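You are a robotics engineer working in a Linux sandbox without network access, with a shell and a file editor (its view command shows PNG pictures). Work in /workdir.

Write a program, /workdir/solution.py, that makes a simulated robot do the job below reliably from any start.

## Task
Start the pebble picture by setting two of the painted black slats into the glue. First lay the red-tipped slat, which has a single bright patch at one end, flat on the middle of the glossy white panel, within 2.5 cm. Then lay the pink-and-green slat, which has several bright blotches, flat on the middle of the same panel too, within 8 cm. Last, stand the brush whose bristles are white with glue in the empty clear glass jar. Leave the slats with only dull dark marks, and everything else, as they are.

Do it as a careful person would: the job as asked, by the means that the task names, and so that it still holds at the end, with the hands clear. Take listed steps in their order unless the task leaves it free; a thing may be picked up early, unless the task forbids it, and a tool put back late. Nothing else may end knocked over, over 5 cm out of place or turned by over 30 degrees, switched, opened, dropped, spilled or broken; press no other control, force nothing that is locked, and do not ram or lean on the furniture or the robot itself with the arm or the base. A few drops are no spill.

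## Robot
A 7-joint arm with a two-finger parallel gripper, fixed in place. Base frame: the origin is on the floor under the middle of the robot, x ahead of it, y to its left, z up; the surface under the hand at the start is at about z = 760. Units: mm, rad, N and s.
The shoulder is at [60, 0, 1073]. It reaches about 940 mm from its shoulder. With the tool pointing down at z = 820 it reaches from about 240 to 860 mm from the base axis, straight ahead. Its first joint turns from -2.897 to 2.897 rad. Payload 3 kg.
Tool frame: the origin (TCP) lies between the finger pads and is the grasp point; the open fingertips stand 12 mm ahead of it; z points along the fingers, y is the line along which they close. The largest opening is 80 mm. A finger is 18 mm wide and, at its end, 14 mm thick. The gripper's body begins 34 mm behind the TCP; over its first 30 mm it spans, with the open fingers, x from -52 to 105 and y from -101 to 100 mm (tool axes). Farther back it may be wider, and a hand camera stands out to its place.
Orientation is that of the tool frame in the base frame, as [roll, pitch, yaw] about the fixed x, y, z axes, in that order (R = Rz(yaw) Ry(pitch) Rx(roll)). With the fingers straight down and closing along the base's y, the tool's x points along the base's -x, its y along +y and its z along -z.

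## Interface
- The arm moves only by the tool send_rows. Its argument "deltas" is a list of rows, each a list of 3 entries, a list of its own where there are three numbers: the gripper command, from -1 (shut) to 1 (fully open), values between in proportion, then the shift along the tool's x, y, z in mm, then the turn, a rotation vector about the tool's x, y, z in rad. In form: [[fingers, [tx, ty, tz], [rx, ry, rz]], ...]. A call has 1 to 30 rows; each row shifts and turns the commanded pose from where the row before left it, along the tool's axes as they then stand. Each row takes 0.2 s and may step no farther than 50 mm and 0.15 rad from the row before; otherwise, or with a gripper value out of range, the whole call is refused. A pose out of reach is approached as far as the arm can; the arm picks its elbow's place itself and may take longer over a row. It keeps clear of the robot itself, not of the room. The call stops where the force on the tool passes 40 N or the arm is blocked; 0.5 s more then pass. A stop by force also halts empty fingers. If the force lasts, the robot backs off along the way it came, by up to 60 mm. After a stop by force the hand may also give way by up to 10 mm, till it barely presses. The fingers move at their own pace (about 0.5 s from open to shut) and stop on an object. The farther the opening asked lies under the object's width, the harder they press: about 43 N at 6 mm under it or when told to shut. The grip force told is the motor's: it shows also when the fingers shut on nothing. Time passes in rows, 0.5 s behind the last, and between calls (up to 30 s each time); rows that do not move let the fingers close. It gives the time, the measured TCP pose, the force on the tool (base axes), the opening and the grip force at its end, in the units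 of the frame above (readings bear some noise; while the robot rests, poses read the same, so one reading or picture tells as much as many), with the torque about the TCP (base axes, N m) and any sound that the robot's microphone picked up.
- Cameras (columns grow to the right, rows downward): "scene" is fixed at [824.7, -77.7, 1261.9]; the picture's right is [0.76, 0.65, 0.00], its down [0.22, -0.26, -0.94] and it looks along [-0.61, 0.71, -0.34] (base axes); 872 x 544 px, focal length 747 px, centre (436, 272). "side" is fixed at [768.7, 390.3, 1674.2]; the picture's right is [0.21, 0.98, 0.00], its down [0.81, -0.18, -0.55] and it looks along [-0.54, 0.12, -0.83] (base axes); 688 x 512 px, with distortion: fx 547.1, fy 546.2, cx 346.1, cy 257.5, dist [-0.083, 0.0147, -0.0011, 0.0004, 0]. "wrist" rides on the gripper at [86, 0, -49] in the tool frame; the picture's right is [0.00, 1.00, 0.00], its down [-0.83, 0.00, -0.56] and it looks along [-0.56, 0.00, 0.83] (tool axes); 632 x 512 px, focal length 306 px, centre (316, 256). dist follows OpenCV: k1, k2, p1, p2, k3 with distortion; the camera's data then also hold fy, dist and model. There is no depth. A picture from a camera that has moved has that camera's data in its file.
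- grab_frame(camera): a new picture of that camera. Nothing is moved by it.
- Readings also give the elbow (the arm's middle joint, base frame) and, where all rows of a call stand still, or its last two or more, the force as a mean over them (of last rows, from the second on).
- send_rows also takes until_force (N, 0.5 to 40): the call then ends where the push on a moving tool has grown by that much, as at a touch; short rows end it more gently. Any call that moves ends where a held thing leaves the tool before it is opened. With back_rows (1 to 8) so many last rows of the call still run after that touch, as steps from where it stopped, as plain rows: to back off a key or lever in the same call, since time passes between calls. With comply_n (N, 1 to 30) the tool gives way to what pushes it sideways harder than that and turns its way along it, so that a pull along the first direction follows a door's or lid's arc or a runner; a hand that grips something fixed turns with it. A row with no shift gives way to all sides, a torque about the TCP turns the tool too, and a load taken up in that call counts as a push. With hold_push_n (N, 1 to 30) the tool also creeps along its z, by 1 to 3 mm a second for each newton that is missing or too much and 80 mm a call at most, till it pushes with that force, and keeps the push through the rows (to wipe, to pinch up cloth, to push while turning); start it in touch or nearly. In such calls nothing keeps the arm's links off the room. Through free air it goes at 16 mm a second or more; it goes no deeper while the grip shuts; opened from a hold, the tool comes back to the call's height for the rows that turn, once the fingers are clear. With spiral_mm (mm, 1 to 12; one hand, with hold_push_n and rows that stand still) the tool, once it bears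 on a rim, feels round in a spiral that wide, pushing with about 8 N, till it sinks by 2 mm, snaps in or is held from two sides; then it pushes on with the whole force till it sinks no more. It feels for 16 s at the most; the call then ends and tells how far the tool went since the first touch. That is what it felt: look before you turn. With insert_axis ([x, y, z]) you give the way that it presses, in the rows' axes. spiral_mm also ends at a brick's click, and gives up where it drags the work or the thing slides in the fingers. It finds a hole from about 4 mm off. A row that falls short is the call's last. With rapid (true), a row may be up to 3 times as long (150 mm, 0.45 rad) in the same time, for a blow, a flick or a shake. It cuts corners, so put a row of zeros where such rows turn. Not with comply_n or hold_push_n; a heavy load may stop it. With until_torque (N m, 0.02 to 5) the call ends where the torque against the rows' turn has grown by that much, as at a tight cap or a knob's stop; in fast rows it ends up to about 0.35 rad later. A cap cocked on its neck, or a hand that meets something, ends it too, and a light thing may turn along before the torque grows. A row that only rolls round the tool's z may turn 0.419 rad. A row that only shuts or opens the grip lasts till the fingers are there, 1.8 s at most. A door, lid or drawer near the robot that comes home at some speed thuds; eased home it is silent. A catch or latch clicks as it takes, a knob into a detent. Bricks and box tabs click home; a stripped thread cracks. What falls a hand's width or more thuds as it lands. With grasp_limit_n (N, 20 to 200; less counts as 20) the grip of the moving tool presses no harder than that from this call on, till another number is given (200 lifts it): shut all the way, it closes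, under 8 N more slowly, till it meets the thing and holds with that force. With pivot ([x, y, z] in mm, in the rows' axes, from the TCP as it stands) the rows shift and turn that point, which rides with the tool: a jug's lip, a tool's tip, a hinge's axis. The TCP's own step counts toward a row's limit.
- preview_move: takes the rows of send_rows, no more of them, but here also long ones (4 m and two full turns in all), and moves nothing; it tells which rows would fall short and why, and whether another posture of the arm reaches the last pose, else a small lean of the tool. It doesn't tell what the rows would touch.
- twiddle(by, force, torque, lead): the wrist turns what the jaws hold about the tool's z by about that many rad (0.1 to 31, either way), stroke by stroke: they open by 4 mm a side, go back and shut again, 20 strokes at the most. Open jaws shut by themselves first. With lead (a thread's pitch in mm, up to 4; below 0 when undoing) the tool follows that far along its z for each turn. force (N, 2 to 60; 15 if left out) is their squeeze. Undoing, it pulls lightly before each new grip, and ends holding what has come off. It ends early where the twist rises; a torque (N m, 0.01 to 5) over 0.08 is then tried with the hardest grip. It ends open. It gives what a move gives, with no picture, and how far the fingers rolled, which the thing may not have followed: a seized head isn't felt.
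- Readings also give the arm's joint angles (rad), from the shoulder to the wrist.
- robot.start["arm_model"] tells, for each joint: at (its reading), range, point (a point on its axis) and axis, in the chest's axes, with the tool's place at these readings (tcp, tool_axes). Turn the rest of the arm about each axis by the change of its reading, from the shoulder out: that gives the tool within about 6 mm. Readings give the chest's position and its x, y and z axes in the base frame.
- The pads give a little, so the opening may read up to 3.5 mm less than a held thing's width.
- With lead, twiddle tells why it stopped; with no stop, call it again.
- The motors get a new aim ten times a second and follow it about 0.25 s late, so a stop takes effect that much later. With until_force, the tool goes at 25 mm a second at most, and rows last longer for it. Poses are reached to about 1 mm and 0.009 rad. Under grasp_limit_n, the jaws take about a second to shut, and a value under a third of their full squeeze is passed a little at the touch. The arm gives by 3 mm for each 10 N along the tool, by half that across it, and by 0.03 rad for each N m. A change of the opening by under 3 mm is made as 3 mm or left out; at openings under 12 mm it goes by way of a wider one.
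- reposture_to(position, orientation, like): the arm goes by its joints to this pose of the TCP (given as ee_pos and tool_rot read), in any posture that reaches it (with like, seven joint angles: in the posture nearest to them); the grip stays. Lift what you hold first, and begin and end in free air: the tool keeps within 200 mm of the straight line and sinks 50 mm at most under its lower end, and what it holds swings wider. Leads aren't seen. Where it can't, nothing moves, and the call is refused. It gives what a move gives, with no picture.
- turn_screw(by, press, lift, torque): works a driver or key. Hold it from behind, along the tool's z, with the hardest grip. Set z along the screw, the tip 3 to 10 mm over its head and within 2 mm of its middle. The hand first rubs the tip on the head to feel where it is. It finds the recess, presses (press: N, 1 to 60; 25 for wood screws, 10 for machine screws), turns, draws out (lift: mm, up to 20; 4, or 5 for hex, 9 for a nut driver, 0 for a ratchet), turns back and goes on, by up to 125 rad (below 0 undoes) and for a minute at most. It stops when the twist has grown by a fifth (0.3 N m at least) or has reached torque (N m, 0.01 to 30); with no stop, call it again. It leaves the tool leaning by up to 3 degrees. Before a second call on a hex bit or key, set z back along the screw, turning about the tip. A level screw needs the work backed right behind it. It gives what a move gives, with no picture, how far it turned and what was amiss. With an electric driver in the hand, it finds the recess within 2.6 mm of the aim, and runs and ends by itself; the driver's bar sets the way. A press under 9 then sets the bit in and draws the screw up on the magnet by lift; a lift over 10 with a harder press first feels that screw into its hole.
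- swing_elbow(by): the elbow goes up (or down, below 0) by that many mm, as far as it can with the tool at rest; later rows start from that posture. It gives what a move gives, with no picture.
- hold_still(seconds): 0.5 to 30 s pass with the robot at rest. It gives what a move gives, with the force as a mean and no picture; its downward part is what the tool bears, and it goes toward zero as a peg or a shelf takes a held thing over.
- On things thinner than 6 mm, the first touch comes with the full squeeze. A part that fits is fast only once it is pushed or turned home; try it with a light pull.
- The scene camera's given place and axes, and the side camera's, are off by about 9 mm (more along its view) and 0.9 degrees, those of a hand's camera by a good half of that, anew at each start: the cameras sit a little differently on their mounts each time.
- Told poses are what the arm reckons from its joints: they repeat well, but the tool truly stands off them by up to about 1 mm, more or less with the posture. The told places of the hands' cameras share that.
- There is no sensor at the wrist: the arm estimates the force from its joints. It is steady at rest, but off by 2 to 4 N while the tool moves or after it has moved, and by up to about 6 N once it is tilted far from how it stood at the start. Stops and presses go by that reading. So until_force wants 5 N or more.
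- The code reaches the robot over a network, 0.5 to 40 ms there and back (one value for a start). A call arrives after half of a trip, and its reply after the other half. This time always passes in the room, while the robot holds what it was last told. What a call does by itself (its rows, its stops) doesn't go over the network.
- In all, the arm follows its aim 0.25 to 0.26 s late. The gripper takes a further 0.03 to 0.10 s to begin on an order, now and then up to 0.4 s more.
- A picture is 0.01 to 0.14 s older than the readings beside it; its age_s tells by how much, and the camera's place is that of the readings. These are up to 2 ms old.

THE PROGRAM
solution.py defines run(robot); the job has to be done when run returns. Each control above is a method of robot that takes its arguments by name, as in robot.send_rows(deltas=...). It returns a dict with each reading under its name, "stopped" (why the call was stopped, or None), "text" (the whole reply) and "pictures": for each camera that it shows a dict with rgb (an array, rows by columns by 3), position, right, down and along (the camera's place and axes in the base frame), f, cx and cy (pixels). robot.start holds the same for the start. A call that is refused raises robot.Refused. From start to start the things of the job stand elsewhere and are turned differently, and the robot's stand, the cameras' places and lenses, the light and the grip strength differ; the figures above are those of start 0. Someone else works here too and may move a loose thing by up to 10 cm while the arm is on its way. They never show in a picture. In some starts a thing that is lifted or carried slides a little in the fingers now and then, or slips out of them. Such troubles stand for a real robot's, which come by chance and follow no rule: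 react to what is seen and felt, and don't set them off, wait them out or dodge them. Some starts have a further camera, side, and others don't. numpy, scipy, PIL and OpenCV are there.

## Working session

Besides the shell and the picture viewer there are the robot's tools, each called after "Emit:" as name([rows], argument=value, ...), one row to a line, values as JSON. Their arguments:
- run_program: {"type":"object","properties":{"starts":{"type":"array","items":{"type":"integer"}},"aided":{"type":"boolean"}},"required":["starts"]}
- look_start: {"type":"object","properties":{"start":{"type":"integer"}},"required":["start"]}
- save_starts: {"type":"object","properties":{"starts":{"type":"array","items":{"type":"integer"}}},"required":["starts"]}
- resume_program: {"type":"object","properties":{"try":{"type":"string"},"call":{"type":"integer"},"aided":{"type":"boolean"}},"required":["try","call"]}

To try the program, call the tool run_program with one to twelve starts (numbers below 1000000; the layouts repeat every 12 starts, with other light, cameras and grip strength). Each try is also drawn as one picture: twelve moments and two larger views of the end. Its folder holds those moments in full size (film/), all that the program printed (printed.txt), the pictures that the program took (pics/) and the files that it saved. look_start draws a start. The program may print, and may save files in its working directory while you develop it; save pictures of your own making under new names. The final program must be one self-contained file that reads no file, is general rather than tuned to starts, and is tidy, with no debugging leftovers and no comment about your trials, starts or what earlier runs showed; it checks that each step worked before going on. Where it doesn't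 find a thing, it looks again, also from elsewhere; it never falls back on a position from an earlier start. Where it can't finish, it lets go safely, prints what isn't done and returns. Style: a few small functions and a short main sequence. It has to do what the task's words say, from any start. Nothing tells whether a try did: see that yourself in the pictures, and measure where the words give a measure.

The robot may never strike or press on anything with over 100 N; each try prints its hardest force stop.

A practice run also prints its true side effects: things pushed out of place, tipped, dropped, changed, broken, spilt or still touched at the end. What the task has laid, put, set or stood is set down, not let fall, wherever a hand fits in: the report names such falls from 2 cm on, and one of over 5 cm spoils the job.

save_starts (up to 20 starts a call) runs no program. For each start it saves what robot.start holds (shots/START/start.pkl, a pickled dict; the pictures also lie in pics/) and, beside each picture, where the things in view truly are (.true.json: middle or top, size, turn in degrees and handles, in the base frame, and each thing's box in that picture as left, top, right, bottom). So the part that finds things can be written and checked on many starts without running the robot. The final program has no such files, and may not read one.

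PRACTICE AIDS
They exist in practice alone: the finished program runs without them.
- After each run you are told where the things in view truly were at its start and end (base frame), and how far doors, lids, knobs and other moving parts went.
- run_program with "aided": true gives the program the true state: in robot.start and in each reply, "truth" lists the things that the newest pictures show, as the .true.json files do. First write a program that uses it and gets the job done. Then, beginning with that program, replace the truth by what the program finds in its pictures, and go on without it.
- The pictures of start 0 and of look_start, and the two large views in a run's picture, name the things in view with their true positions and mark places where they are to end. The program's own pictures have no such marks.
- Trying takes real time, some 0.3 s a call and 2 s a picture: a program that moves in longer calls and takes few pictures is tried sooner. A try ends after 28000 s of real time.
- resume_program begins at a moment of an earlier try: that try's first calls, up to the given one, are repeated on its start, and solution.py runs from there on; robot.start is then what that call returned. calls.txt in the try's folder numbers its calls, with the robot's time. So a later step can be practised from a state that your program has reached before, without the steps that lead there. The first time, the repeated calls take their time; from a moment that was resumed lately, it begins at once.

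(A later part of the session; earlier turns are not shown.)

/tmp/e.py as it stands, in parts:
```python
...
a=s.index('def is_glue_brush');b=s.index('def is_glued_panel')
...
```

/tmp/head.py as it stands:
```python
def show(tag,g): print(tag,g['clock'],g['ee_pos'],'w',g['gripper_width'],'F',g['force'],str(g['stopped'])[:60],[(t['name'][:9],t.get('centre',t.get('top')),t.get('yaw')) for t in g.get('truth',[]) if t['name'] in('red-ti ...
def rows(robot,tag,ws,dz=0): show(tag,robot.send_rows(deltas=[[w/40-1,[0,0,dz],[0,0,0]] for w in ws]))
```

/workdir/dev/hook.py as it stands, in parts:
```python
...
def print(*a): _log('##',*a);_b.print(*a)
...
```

Emit:
run_program(starts=[2000,2001,2002,2003,2004,2005,2006,2007,2008,2009,2010,2011])

```text
start 2000: the program ran to its end; ended at 153 s after 96 calls; force stops 0; side effects: none; picture: runs/026_start2000/film.png
truly, at the start (base frame, mm): red-tipped slat middle [682.0, 379.0, 772.0], turned -92.0 degrees; glued panel top [721.0, 237.0, 768.0], turned 92.0 degrees; pink-and-green slat middle [698.0, 450.0, 772.0], turned 132.0 degrees; glue brush middle [662.0, 109.0, 764.0], turned -5.0 degrees; rinsing jar middle [343.0, 358.0, 807.0], turned 86.0 degrees; red-streaked slat middle [400.0, 480.0, 764.0], turned -90.0 degrees; blue-dabbed slat middle [400.0, 550.0, 764.0], turned -90.0 degrees; red-blotched slat middle [400.0, 620.0, 764.0], turned -90.0 degrees
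truly, at the end (base frame, mm): red-tipped slat middle [718.0, 231.0, 772.0], turned -179.0 degrees; glued panel top [721.0, 237.0, 768.0], turned 92.0 degrees; pink-and-green slat middle [763.0, 241.0, 772.0], turned -178.0 degrees; glue brush middle [332.0, 347.0, 836.0], turned 44.0 degrees; rinsing jar middle [343.0, 358.0, 807.0], turned 86.0 degrees; red-streaked slat middle [400.0, 480.0, 764.0], turned -90.0 degrees; blue-dabbed slat middle [400.0, 550.0, 764.0], turned -90.0 degrees; red-blotched slat middle [400.0, 620.0, 764.0], turned -90.0 degrees
truly, parts that move: blower dial turns from 0 (shut) to 100 (open) degrees: -0 at the start, -0 to -0 on the way, -0 at the end
Setback with the pink-and-green slat: it slipped out of the fingers.
Both slats lie in the glue and the brush stands in the jar.

start 2001: the program ran to its end; ended at 125 s after 77 calls; force stops 0; side effects: none; picture: runs/026_start2001/film.png
truly, at the start (base frame, mm): red-tipped slat middle [751.0, -151.0, 772.0], turned -92.0 degrees; glued panel top [792.0, -341.0, 768.0], turned -67.0 degrees; pink-and-green slat middle [723.0, -51.0, 772.0], turned -80.0 degrees; glue brush middle [547.0, -297.0, 764.0], turned 104.0 degrees; rinsing jar middle [437.0, -187.0, 807.0], turned -66.0 degrees; red-streaked slat middle [450.0, -70.0, 764.0], turned -90.0 degrees; blue-dabbed slat middle [450.0, 0.0, 764.0], turned -90.0 degrees; painted board middle [705.0, -114.0, 764.0], turned -91.0 degrees; paper sheet middle [700.0, -300.0, 760.0], its own corners [[552.0, -195.0, 760.0], [552.0, -405.0, 761.0], [848.0, -405.0, 760.0], [848.0, -195.0, 760.0]], 100% lying open
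truly, at the end (base frame, mm): red-tipped slat middle [789.0, -345.0, 772.0], turned 22.0 degrees; glued panel top [793.0, -342.0, 768.0], turned -67.0 degrees; pink-and-green slat middle [742.0, -351.0, 772.0], turned -158.0 degrees; glue brush middle [430.0, -167.0, 841.0], turned -71.0 degrees; rinsing jar middle [437.0, -187.0, 807.0], turned -66.0 degrees; red-streaked slat middle [450.0, -70.0, 764.0], turned -90.0 degrees; blue-dabbed slat middle [450.0, 0.0, 764.0], turned -90.0 degrees; red-blotched slat middle [450.0, 70.0, 764.0], turned -90.0 degrees; painted board middle [706.0, -114.0, 764.0], turned -91.0 degrees; paper sheet middle [700.0, -300.0, 760.0], its own corners [[552.0, -194.0, 760.0], [551.0, -404.0, 761.0], [848.0, -405.0, 760.0], [849.0, -195.0, 760.0]], 100% lying open
truly, parts that move: blower dial turns from 0 (shut) to 100 (open) degrees: -0 at the start, -0 to -0 on the way, -0 at the end
Both slats lie in the glue and the brush stands in the jar.

start 2002: the program ran to its end; ended at 145 s after 94 calls; force stops 0; side effects: none; picture: runs/026_start2002/film.png
truly, at the start (base frame, mm): red-tipped slat middle [707.0, 364.0, 772.0], turned -92.0 degrees; glued panel top [734.0, 213.0, 768.0], turned -97.0 degrees; pink-and-green slat middle [654.0, 477.0, 772.0], turned 177.0 degrees; glue brush middle [749.0, 22.0, 764.0], turned -40.0 degrees; rinsing jar middle [437.0, 175.0, 807.0], turned 119.0 degrees; veined round pebble middle [491.0, -40.0, 767.0], turned 66.0 degrees; chipped pebble middle [506.0, -40.0, 768.0], turned 111.0 degrees; small veined angular pebble middle [515.0, -30.0, 767.0], turned 22.0 degrees; round pebble middle [500.0, -56.0, 769.0], turned -29.0 degrees; large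 angular pebble middle [529.0, -41.0, 771.0], turned -136.0 degrees; speckled round pebble middle [500.0, -73.0, 767.0], turned -142.0 degrees; veined angular pebble middle [519.0, -64.0, 767.0], turned 40.0 degrees; long pebble middle [552.0, -30.0, 767.0], turned 14.0 degrees; small veined round pebble middle [499.0, -87.0, 767.0], turned -80.0 degrees; angular pebble middle [547.0, -50.0, 768.0], turned 112.0 degrees; angular pebble middle [537.0, -65.0, 769.0], turned -60.0 degrees
truly, at the end (base frame, mm): red-tipped slat middle [735.0, 214.0, 772.0], turned 172.0 degrees; glued panel top [736.0, 213.0, 768.0], turned -97.0 degrees; pink-and-green slat middle [690.0, 229.0, 772.0], turned 172.0 degrees; glue brush middle [419.0, 183.0, 839.0], turned -22.0 degrees; rinsing jar middle [437.0, 175.0, 807.0], turned 119.0 degrees; paper sheet middle [650.0, 250.0, 760.0], its own corners [[502.0, 355.0, 760.0], [502.0, 145.0, 761.0], [799.0, 145.0, 760.0], [799.0, 355.0, 760.0]], 100% lying open; red-streaked slat middle [400.0, 480.0, 764.0], turned -90.0 degrees; veined round pebble middle [491.0, -40.0, 767.0], turned 66.0 degrees; large angular pebble middle [529.0, -41.0, 771.0], turned -136.0 degrees; round pebble middle [500.0, -56.0, 769.0], turned -29.0 degrees; speckled chipped pebble middle [563.0, -43.0, 768.0], turned 171.0 degrees; veined angular pebble middle [519.0, -64.0, 767.0], turned 40.0 degrees; glued panel middle [736.0, 216.0, 764.0], turned -97.0 degrees; painted board middle [655.0, 437.0, 764.0], turned -91.0 degrees; angular pebble middle [537.0, -65.0, 769.0], turned -60.0 degrees; blue-dabbed slat middle [400.0, 550.0, 764.0], turned -90.0 degrees
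truly, parts that move: blower dial turns from 0 (shut) to 100 (open) degrees: -0 at the start, -0 to -0 on the way, -0 at the end; blower fan turns from 0 (shut) to 360 (open) degrees: -0 at the start, -0 to -0 on the way, -0 at the end
Setback with the red-tipped slat: it slipped out of the fingers.
Both slats lie in the glue and the brush stands in the jar.

start 2003: the program ran to its end; ended at 1 s after 1 calls; force stops 0; side effects: none; picture: runs/026_start2003/film.png
truly, at the start (base frame, mm): red-tipped slat middle [195.0, 803.0, 772.0], turned -2.0 degrees; glued panel top [402.0, 834.0, 768.0], turned 10.0 degrees; pink-and-green slat middle [138.0, 782.0, 772.0], turned 0.0 degrees; glue brush middle [441.0, 609.0, 764.0], turned 13.0 degrees; rinsing jar middle [485.0, 454.0, 807.0], turned -90.0 degrees; red-blotched slat middle [-20.0, 500.0, 764.0], turned 0.0 degrees; blue-dabbed slat middle [50.0, 500.0, 764.0], turned 0.0 degrees; red-streaked slat middle [120.0, 500.0, 764.0], turned 0.0 degrees; paint brush middle [-149.0, 585.0, 764.0], turned 178.0 degrees; bare panel middle [-100.0, 715.0, 764.0], turned 2.0 degrees
truly, at the end (base frame, mm): red-tipped slat middle [195.0, 803.0, 772.0], turned -2.0 degrees; glued panel top [402.0, 834.0, 768.0], turned 10.0 degrees; pink-and-green slat middle [138.0, 782.0, 772.0], turned 0.0 degrees; glue brush middle [441.0, 609.0, 764.0], turned 13.0 degrees; rinsing jar middle [485.0, 454.0, 807.0], turned -90.0 degrees; red-blotched slat middle [-20.0, 500.0, 764.0], turned 0.0 degrees; blue-dabbed slat middle [50.0, 500.0, 764.0], turned 0.0 degrees; red-streaked slat middle [120.0, 500.0, 764.0], turned 0.0 degrees; paint brush middle [-149.0, 585.0, 764.0], turned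 178.0 degrees; bare panel middle [-100.0, 715.0, 764.0], turned 2.0 degrees
The job is not done: the hand was stopped on its way.

start 2004: the program ran to its end; ended at 220 s after 133 calls; force stops 1, the hardest at 40 N; side effects: none; picture: runs/026_start2004/film.png
truly, at the start (base frame, mm): red-tipped slat middle [232.0, 727.0, 772.0], turned -2.0 degrees; glued panel top [346.0, 707.0, 768.0], turned 2.0 degrees; pink-and-green slat middle [149.0, 756.0, 772.0], turned 68.0 degrees; glue brush middle [530.0, 668.0, 764.0], turned -141.0 degrees; rinsing jar middle [268.0, 488.0, 807.0], turned -120.0 degrees; red-blotched slat middle [-20.0, 450.0, 764.0], turned 0.0 degrees; blue-dabbed slat middle [50.0, 450.0, 764.0], turned 0.0 degrees; red-streaked slat middle [120.0, 450.0, 764.0], turned 0.0 degrees; paint brush middle [-149.0, 535.0, 764.0], turned 178.0 degrees
truly, at the end (base frame, mm): red-tipped slat middle [344.0, 705.0, 772.0], turned -89.0 degrees; glued panel top [346.0, 708.0, 768.0], turned 2.0 degrees; pink-and-green slat middle [335.0, 658.0, 772.0], turned 91.0 degrees; glue brush middle [259.0, 468.0, 842.0], turned 63.0 degrees; rinsing jar middle [268.0, 488.0, 807.0], turned -120.0 degrees; red-streaked slat middle [120.0, 450.0, 764.0], turned 0.0 degrees; paper sheet middle [350.0, 701.0, 760.0], its own corners [[245.0, 552.0, 760.0], [455.0, 553.0, 761.0], [455.0, 850.0, 761.0], [245.0, 849.0, 760.0]], 100% lying open; glued panel middle [343.0, 708.0, 764.0], turned 2.0 degrees; blue-dabbed slat middle [50.0, 450.0, 764.0], turned 0.0 degrees; painted board middle [164.0, 705.0, 764.0], turned -1.0 degrees; veined round pebble middle [640.0, 541.0, 767.0], turned 156.0 degrees; chipped pebble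 middle [640.0, 556.0, 768.0], turned -159.0 degrees; large angular pebble middle [641.0, 579.0, 771.0], turned -46.0 degrees; red-blotched slat middle [-20.0, 450.0, 764.0], turned 0.0 degrees; round pebble middle [656.0, 550.0, 769.0], turned 61.0 degrees
Setback with the glue brush: it slipped out of the fingers.
Both slats lie in the glue and the brush stands in the jar.

start 2005: the program ran to its end; ended at 203 s after 123 calls; force stops 0; side effects: none; picture: runs/026_start2005/film.png
truly, at the start (base frame, mm): red-tipped slat middle [157.0, 753.0, 772.0], turned -2.0 degrees; glued panel top [296.0, 707.0, 768.0], turned 2.0 degrees; pink-and-green slat middle [88.0, 732.0, 772.0], turned 0.0 degrees; glue brush middle [436.0, 791.0, 764.0], turned -106.0 degrees; rinsing jar middle [628.0, 340.0, 807.0], turned 68.0 degrees; red-blotched slat middle [-70.0, 450.0, 764.0], turned 0.0 degrees; paint brush middle [-199.0, 535.0, 764.0], turned 178.0 degrees; blue-dabbed slat middle [0.0, 450.0, 764.0], turned 0.0 degrees; bare panel middle [-150.0, 665.0, 764.0], turned 2.0 degrees; red-streaked slat middle [70.0, 450.0, 764.0], turned 0.0 degrees; unpainted slat middle [-300.0, 630.0, 764.0], turned 1.0 degrees
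truly, at the end (base frame, mm): red-tipped slat middle [294.0, 707.0, 772.0], turned -89.0 degrees; glued panel top [297.0, 708.0, 768.0], turned 2.0 degrees; pink-and-green slat middle [283.0, 661.0, 772.0], turned -90.0 degrees; glue brush middle [613.0, 343.0, 836.0], turned -12.0 degrees; rinsing jar middle [628.0, 340.0, 807.0], turned 68.0 degrees; veined round pebble middle [590.0, 541.0, 767.0], turned 156.0 degrees; round pebble middle [606.0, 550.0, 769.0], turned 61.0 degrees; speckled round pebble middle [623.0, 550.0, 767.0], turned -52.0 degrees; small long pebble middle [578.0, 550.0, 766.0], turned -76.0 degrees; small veined round pebble middle [637.0, 549.0, 767.0], turned 10.0 degrees; chipped pebble middle [590.0, 556.0, 768.0], turned -159.0 degrees; speckled round pebble middle [655.0, 550.0, 767.0], turned -123.0 degrees; round pebble middle [674.0, 545.0, 770.0], turned -145.0 degrees; speckled long pebble middle [629.0, 562.0, 766.0], turned 124.0 degrees; small veined angular pebble middle [580.0, 565.0, 767.0], turned 112.0 degrees; speckled round pebble middle [644.0, 565.0, 770.0], turned -73.0 degrees
truly, parts that move: blower dial turns from 0 (shut) to 100 (open) degrees: -0 at the start, -0 to -0 on the way, -0 at the end
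Setback with the pink-and-green slat: the fingers missed it.
Both slats lie in the glue and the brush stands in the jar.

start 2006: the program ran to its end; ended at 128 s after 80 calls; force stops 0; side effects: none; picture: runs/026_start2006/film.png
truly, at the start (base frame, mm): red-tipped slat middle [161.0, 754.0, 772.0], turned -2.0 degrees; glued panel top [303.0, 686.0, 768.0], turned -174.0 degrees; pink-and-green slat middle [117.0, 728.0, 772.0], turned 178.0 degrees; glue brush middle [492.0, 630.0, 764.0], turned 56.0 degrees; rinsing jar middle [270.0, 446.0, 807.0], turned 0.0 degrees
truly, at the end (base frame, mm): red-tipped slat middle [302.0, 689.0, 772.0], turned -85.0 degrees; glued panel top [303.0, 686.0, 768.0], turned -174.0 degrees; pink-and-green slat middle [284.0, 733.0, 772.0], turned 95.0 degrees; glue brush middle [261.0, 431.0, 838.0], turned 59.0 degrees; rinsing jar middle [270.0, 446.0, 807.0], turned 0.0 degrees; red-streaked slat middle [70.0, 450.0, 764.0], turned 0.0 degrees; blue-dabbed slat middle [0.0, 450.0, 764.0], turned 0.0 degrees; glued panel middle [306.0, 687.0, 764.0], turned -174.0 degrees; paper sheet middle [300.0, 700.0, 760.0], its own corners [[195.0, 552.0, 760.0], [405.0, 552.0, 761.0], [405.0, 849.0, 761.0], [195.0, 849.0, 760.0]], 100% lying open; painted board middle [114.0, 705.0, 764.0], turned -1.0 degrees; red-blotched slat middle [-70.0, 450.0, 764.0], turned 0.0 degrees
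Both slats lie in the glue and the brush stands in the jar.

start 2007: the program ran to its end; ended at 188 s after 116 calls; force stops 0; side effects: none; picture: runs/026_start2007/film.png
truly, at the start (base frame, mm): red-tipped slat middle [144.0, 760.0, 772.0], turned -2.0 degrees; glued panel top [334.0, 798.0, 768.0], turned -99.0 degrees; pink-and-green slat middle [64.0, 737.0, 772.0], turned 36.0 degrees; glue brush middle [240.0, 521.0, 764.0], turned -152.0 degrees; rinsing jar middle [410.0, 377.0, 807.0], turned -78.0 degrees; red-streaked slat middle [70.0, 450.0, 764.0], turned 0.0 degrees; blue-dabbed slat middle [0.0, 450.0, 764.0], turned 0.0 degrees
truly, at the end (base frame, mm): red-tipped slat middle [331.0, 797.0, 772.0], turned -60.0 degrees; glued panel top [334.0, 798.0, 768.0], turned -99.0 degrees; pink-and-green slat middle [363.0, 764.0, 772.0], turned -60.0 degrees; glue brush middle [424.0, 366.0, 838.0], turned 140.0 degrees; rinsing jar middle [410.0, 377.0, 807.0], turned -78.0 degrees; veined round pebble middle [590.0, 541.0, 767.0], turned 156.0 degrees; chipped pebble middle [590.0, 556.0, 768.0], turned -159.0 degrees; round pebble middle [606.0, 550.0, 769.0], turned 61.0 degrees; small veined round pebble middle [614.0, 540.0, 766.0], turned 23.0 degrees; small veined angular pebble middle [580.0, 565.0, 767.0], turned 112.0 degrees; speckled round pebble middle [623.0, 550.0, 767.0], turned -52.0 degrees; large angular pebble middle [591.0, 579.0, 771.0], turned -46.0 degrees; small chipped pebble middle [645.0, 540.0, 766.0], turned -26.0 degrees; veined angular pebble middle [614.0, 569.0, 767.0], turned 130.0 degrees; small veined round pebble middle [637.0, 549.0, 767.0], turned 10.0 degrees; speckled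 long pebble middle [629.0, 562.0, 766.0], turned 124.0 degrees
Setback with the red-tipped slat: it slipped out of the fingers.
Setback with the pink-and-green slat: it slipped out of the fingers.
Both slats lie in the glue and the brush stands in the jar.

start 2008: the program ran to its end; ended at 197 s after 121 calls; force stops 0; side effects: none; picture: runs/026_start2008/film.png
truly, at the start (base frame, mm): red-tipped slat middle [114.0, 718.0, 772.0], turned -2.0 degrees; glued panel top [246.0, 707.0, 768.0], turned 2.0 degrees; pink-and-green slat middle [27.0, 727.0, 772.0], turned 5.0 degrees; glue brush middle [436.0, 778.0, 764.0], turned -167.0 degrees; rinsing jar middle [324.0, 477.0, 807.0], turned 7.0 degrees
truly, at the end (base frame, mm): red-tipped slat middle [240.0, 708.0, 772.0], turned -88.0 degrees; glued panel top [247.0, 709.0, 768.0], turned 2.0 degrees; pink-and-green slat middle [241.0, 660.0, 772.0], turned -88.0 degrees; glue brush middle [309.0, 473.0, 836.0], turned 15.0 degrees; rinsing jar middle [324.0, 477.0, 807.0], turned 7.0 degrees; paper sheet middle [251.0, 701.0, 760.0], its own corners [[145.0, 553.0, 760.0], [355.0, 552.0, 761.0], [356.0, 849.0, 761.0], [146.0, 850.0, 760.0]], 100% lying open; glued panel middle [244.0, 709.0, 764.0], turned 2.0 degrees; small long pebble middle [528.0, 550.0, 766.0], turned -76.0 degrees; red-streaked slat middle [20.0, 450.0, 764.0], turned 0.0 degrees; small veined angular pebble middle [530.0, 565.0, 767.0], turned 112.0 degrees; veined round pebble middle [540.0, 541.0, 767.0], turned 156.0 degrees; chipped pebble middle [540.0, 556.0, 768.0], turned -159.0 degrees; large angular pebble middle [541.0, 579.0, 771.0], turned -46.0 degrees; long pebble middle [530.0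, 602.0, 767.0], turned 104.0 degrees; long pebble middle [529.0, 618.0, 766.0], turned -66.0 degrees; round pebble middle [556.0, 550.0, 769.0], turned 61.0 degrees
truly, parts that move: blower dial turns from 0 (shut) to 100 (open) degrees: -0 at the start, -0 to -0 on the way, -0 at the end
Setback with the glue brush: it slipped out of the fingers.
Both slats lie in the glue and the brush stands in the jar.

start 2009: the program ran to its end; ended at 150 s after 98 calls; force stops 0; side effects: none; picture: runs/026_start2009/film.png
truly, at the start (base frame, mm): red-tipped slat middle [225.0, 700.0, 772.0], turned -2.0 degrees; glued panel top [400.0, 789.0, 768.0], turned -63.0 degrees; pink-and-green slat middle [137.0, 716.0, 772.0], turned -71.0 degrees; glue brush middle [486.0, 563.0, 764.0], turned 64.0 degrees; rinsing jar middle [472.0, 367.0, 807.0], turned 179.0 degrees; red-streaked slat middle [120.0, 450.0, 764.0], turned 0.0 degrees; blue-dabbed slat middle [50.0, 450.0, 764.0], turned 0.0 degrees; paper sheet middle [350.0, 700.0, 760.0], its own corners [[245.0, 552.0, 760.0], [455.0, 552.0, 761.0], [455.0, 848.0, 760.0], [245.0, 848.0, 760.0]], 100% lying open; painted board middle [164.0, 705.0, 764.0], turned -1.0 degrees; red-blotched slat middle [-20.0, 450.0, 764.0], turned 0.0 degrees
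truly, at the end (base frame, mm): red-tipped slat middle [400.0, 794.0, 772.0], turned -52.0 degrees; glued panel top [400.0, 791.0, 768.0], turned -63.0 degrees; pink-and-green slat middle [415.0, 746.0, 772.0], turned -52.0 degrees; glue brush middle [457.0, 357.0, 838.0], turned 36.0 degrees; rinsing jar middle [472.0, 367.0, 807.0], turned 179.0 degrees; small long pebble middle [628.0, 550.0, 766.0], turned -76.0 degrees; veined round pebble middle [640.0, 541.0, 767.0], turned 156.0 degrees; small veined angular pebble middle [630.0, 565.0, 767.0], turned 112.0 degrees; chipped pebble middle [640.0, 556.0, 768.0], turned -159.0 degrees; round pebble middle [656.0, 550.0, 769.0], turned 61.0 degrees; large angular pebble middle [641.0, 579.0, 771.0], turned -46.0 degrees; small veined round pebble middle [664.0, 540.0, 766.0], turned 23.0 degrees; long pebble middle [630.0, 602.0, 767.0], turned 104.0 degrees; speckled round pebble middle [673.0, 550.0, 767.0], turned -52.0 degrees; veined angular pebble middle [664.0, 569.0, 767.0], turned 130.0 degrees; angular pebble middle [650.0, 597.0, 768.0], turned -158.0 degrees
Setback with the pink-and-green slat: the fingers missed it.
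Both slats lie in the glue and the brush stands in the jar.

start 2010: the program ran to its end; ended at 158 s after 100 calls; force stops 0; side effects: none; picture: runs/026_start2010/film.png
truly, at the start (base frame, mm): red-tipped slat middle [109.0, 702.0, 772.0], turned -2.0 degrees; glued panel top [246.0, 707.0, 768.0], turned 2.0 degrees; pink-and-green slat middle [30.0, 704.0, 772.0], turned 59.0 degrees; glue brush middle [368.0, 519.0, 764.0], turned -30.0 degrees; rinsing jar middle [468.0, 352.0, 807.0], turned 106.0 degrees
truly, at the end (base frame, mm): red-tipped slat middle [251.0, 707.0, 772.0], turned -89.0 degrees; glued panel top [246.0, 708.0, 768.0], turned 1.0 degrees; pink-and-green slat middle [244.0, 660.0, 772.0], turned 90.0 degrees; glue brush middle [458.0, 365.0, 837.0], turned -53.0 degrees; rinsing jar middle [468.0, 352.0, 807.0], turned 106.0 degrees; veined round pebble middle [540.0, 541.0, 767.0], turned 156.0 degrees; small long pebble middle [528.0, 550.0, 766.0], turned -76.0 degrees; chipped pebble middle [540.0, 556.0, 768.0], turned -159.0 degrees; round pebble middle [556.0, 550.0, 769.0], turned 61.0 degrees; small veined angular pebble middle [530.0, 565.0, 767.0], turned 112.0 degrees; small veined round pebble middle [564.0, 540.0, 766.0], turned 23.0 degrees; speckled round pebble middle [573.0, 550.0, 767.0], turned -52.0 degrees; large angular pebble middle [541.0, 579.0, 771.0], turned -46.0 degrees; veined angular pebble middle [564.0, 569.0, 767.0], turned 130.0 degrees; small veined round pebble middle [587.0, 549.0, 767.0], turned 10.0 degrees; small chipped pebble middle [595.0, 540.0, 766.0], turned -26.0 degrees
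Both slats lie in the glue and the brush stands in the jar.

start 2011: the program ran to its end; ended at 157 s after 103 calls; force stops 0; side effects: none; picture: runs/026_start2011/film.png
truly, at the start (base frame, mm): red-tipped slat middle [138.0, 738.0, 772.0], turned -2.0 degrees; glued panel top [296.0, 707.0, 768.0], turned 2.0 degrees; pink-and-green slat middle [88.0, 732.0, 772.0], turned 0.0 degrees; glue brush middle [464.0, 621.0, 764.0], turned 146.0 degrees; rinsing jar middle [457.0, 417.0, 807.0], turned 32.0 degrees
truly, at the end (base frame, mm): red-tipped slat middle [297.0, 708.0, 772.0], turned -89.0 degrees; glued panel top [296.0, 708.0, 768.0], turned 2.0 degrees; pink-and-green slat middle [287.0, 660.0, 772.0], turned -89.0 degrees; glue brush middle [473.0, 405.0, 840.0], turned 143.0 degrees; rinsing jar middle [457.0, 417.0, 807.0], turned 32.0 degrees; small long pebble middle [578.0, 550.0, 766.0], turned -76.0 degrees; veined round pebble middle [590.0, 541.0, 767.0], turned 156.0 degrees; small veined angular pebble middle [580.0, 565.0, 767.0], turned 112.0 degrees; chipped pebble middle [590.0, 556.0, 768.0], turned -159.0 degrees; round pebble middle [606.0, 550.0, 769.0], turned 61.0 degrees; large angular pebble middle [591.0, 579.0, 771.0], turned -46.0 degrees; small veined round pebble middle [614.0, 540.0, 766.0], turned 23.0 degrees; long pebble middle [580.0, 602.0, 767.0], turned 104.0 degrees; veined angular pebble middle [614.0, 569.0, 767.0], turned 130.0 degrees; speckled round pebble middle [623.0, 550.0, 767.0], turned -52.0 degrees; angular pebble middle [600.0, 597.0, 768.0], turned -158.0 degrees
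Setback with the red-tipped slat: the fingers missed it.
Both slats lie in the glue and the brush stands in the jar.
```

```bash
cd /workdir; cat runs/026_start2003/calls.txt; cat /tmp/head.py - > solution.py <<'E'
def run(robot):
    g=robot.start
    print(g['text'][:900]);print(g['ee_pos'],g['tool_rot'],g['joint angles'],g['elbow'])
E
python - <<'E'
from PIL import Image
import glob
fs=[sorted(glob.glob('/workdir/runs/026_start2003/film/*'))[i] for i in (0,-1)]
ims=[Image.open(f) for f in fs];W=Image.new('RGB',(sum(m.width for m in ims),ims[0].height))
for i,m in enumerate(ims): W.paste(m,(i*ims[0].width,0))
W.save('/tmp/a.png')
E
```

```text
1 1.0 s reposture_to
```

View /tmp/a.png

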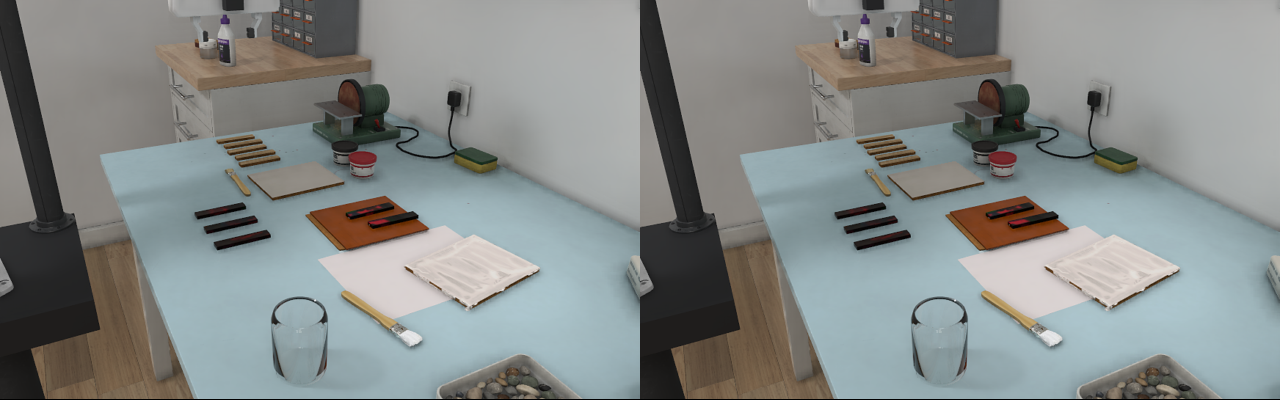

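Emit:
resume_program(try="runs/026_start2003", call=1)

```text
start 2003: the program ran to its end; ended at 1 s after 0 calls; force stops 0; side effects: none; picture: runs/027_start2003/film.png
truly, at the start (base frame, mm): red-tipped slat middle [195.0, 803.0, 772.0], turned -2.0 degrees; glued panel top [402.0, 834.0, 768.0], turned 10.0 degrees; pink-and-green slat middle [138.0, 782.0, 772.0], turned 0.0 degrees; glue brush middle [441.0, 609.0, 764.0], turned 13.0 degrees; rinsing jar middle [485.0, 454.0, 807.0], turned -90.0 degrees; red-blotched slat middle [-20.0, 500.0, 764.0], turned 0.0 degrees; blue-dabbed slat middle [50.0, 500.0, 764.0], turned 0.0 degrees; red-streaked slat middle [120.0, 500.0, 764.0], turned 0.0 degrees; paint brush middle [-149.0, 585.0, 764.0], turned 178.0 degrees; bare panel middle [-100.0, 715.0, 764.0], turned 2.0 degrees
truly, at the end (base frame, mm): red-tipped slat middle [195.0, 803.0, 772.0], turned -2.0 degrees; glued panel top [402.0, 834.0, 768.0], turned 10.0 degrees; pink-and-green slat middle [138.0, 782.0, 772.0], turned 0.0 degrees; glue brush middle [441.0, 609.0, 764.0], turned 13.0 degrees; rinsing jar middle [485.0, 454.0, 807.0], turned -90.0 degrees; red-blotched slat middle [-20.0, 500.0, 764.0], turned 0.0 degrees; blue-dabbed slat middle [50.0, 500.0, 764.0], turned 0.0 degrees; red-streaked slat middle [120.0, 500.0, 764.0], turned 0.0 degrees; paint brush middle [-149.0, 585.0, 764.0], turned 178.0 degrees; bare panel middle [-100.0, 715.0, 764.0], turned 2.0 degrees
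clock: 1.0
ee_pos: [6.5, 534.7, 1139.4]
tool_rot: [-3.14, -0.002, -3.136]
force: [-0.5, -0.2, -0.7]
ft_torque: [-0.15, -0.11, 0.13]
gripper_width: 80.2
gripper_force: 0.1
joint angles: [0.225, -0.349, 1.3, 1.963, 0.351, 1.295, 1.401]
elbow: [-43.0, 58.0, 1377.0]
the forearm leant on something, up to 29 N
chest position: [-0.1, 0.1, 1073.0]
chest axes: [[1.0, 0.0, 0.0], [0.0, 1.0, -0.0001], [0.0, 0.0001, 1.0]]
stops so far: 1
stopped: the arm was blocked (forearm on the robot's body); the commanded pose is now the measured one
[6.5, 534.7, 1139.4] [-3.14, -0.002, -3.136] [0.225, -0.349, 1.3, 1.963, 0.351, 1.295, 1.401] [-43.0, 58.0, 1377.0]
```

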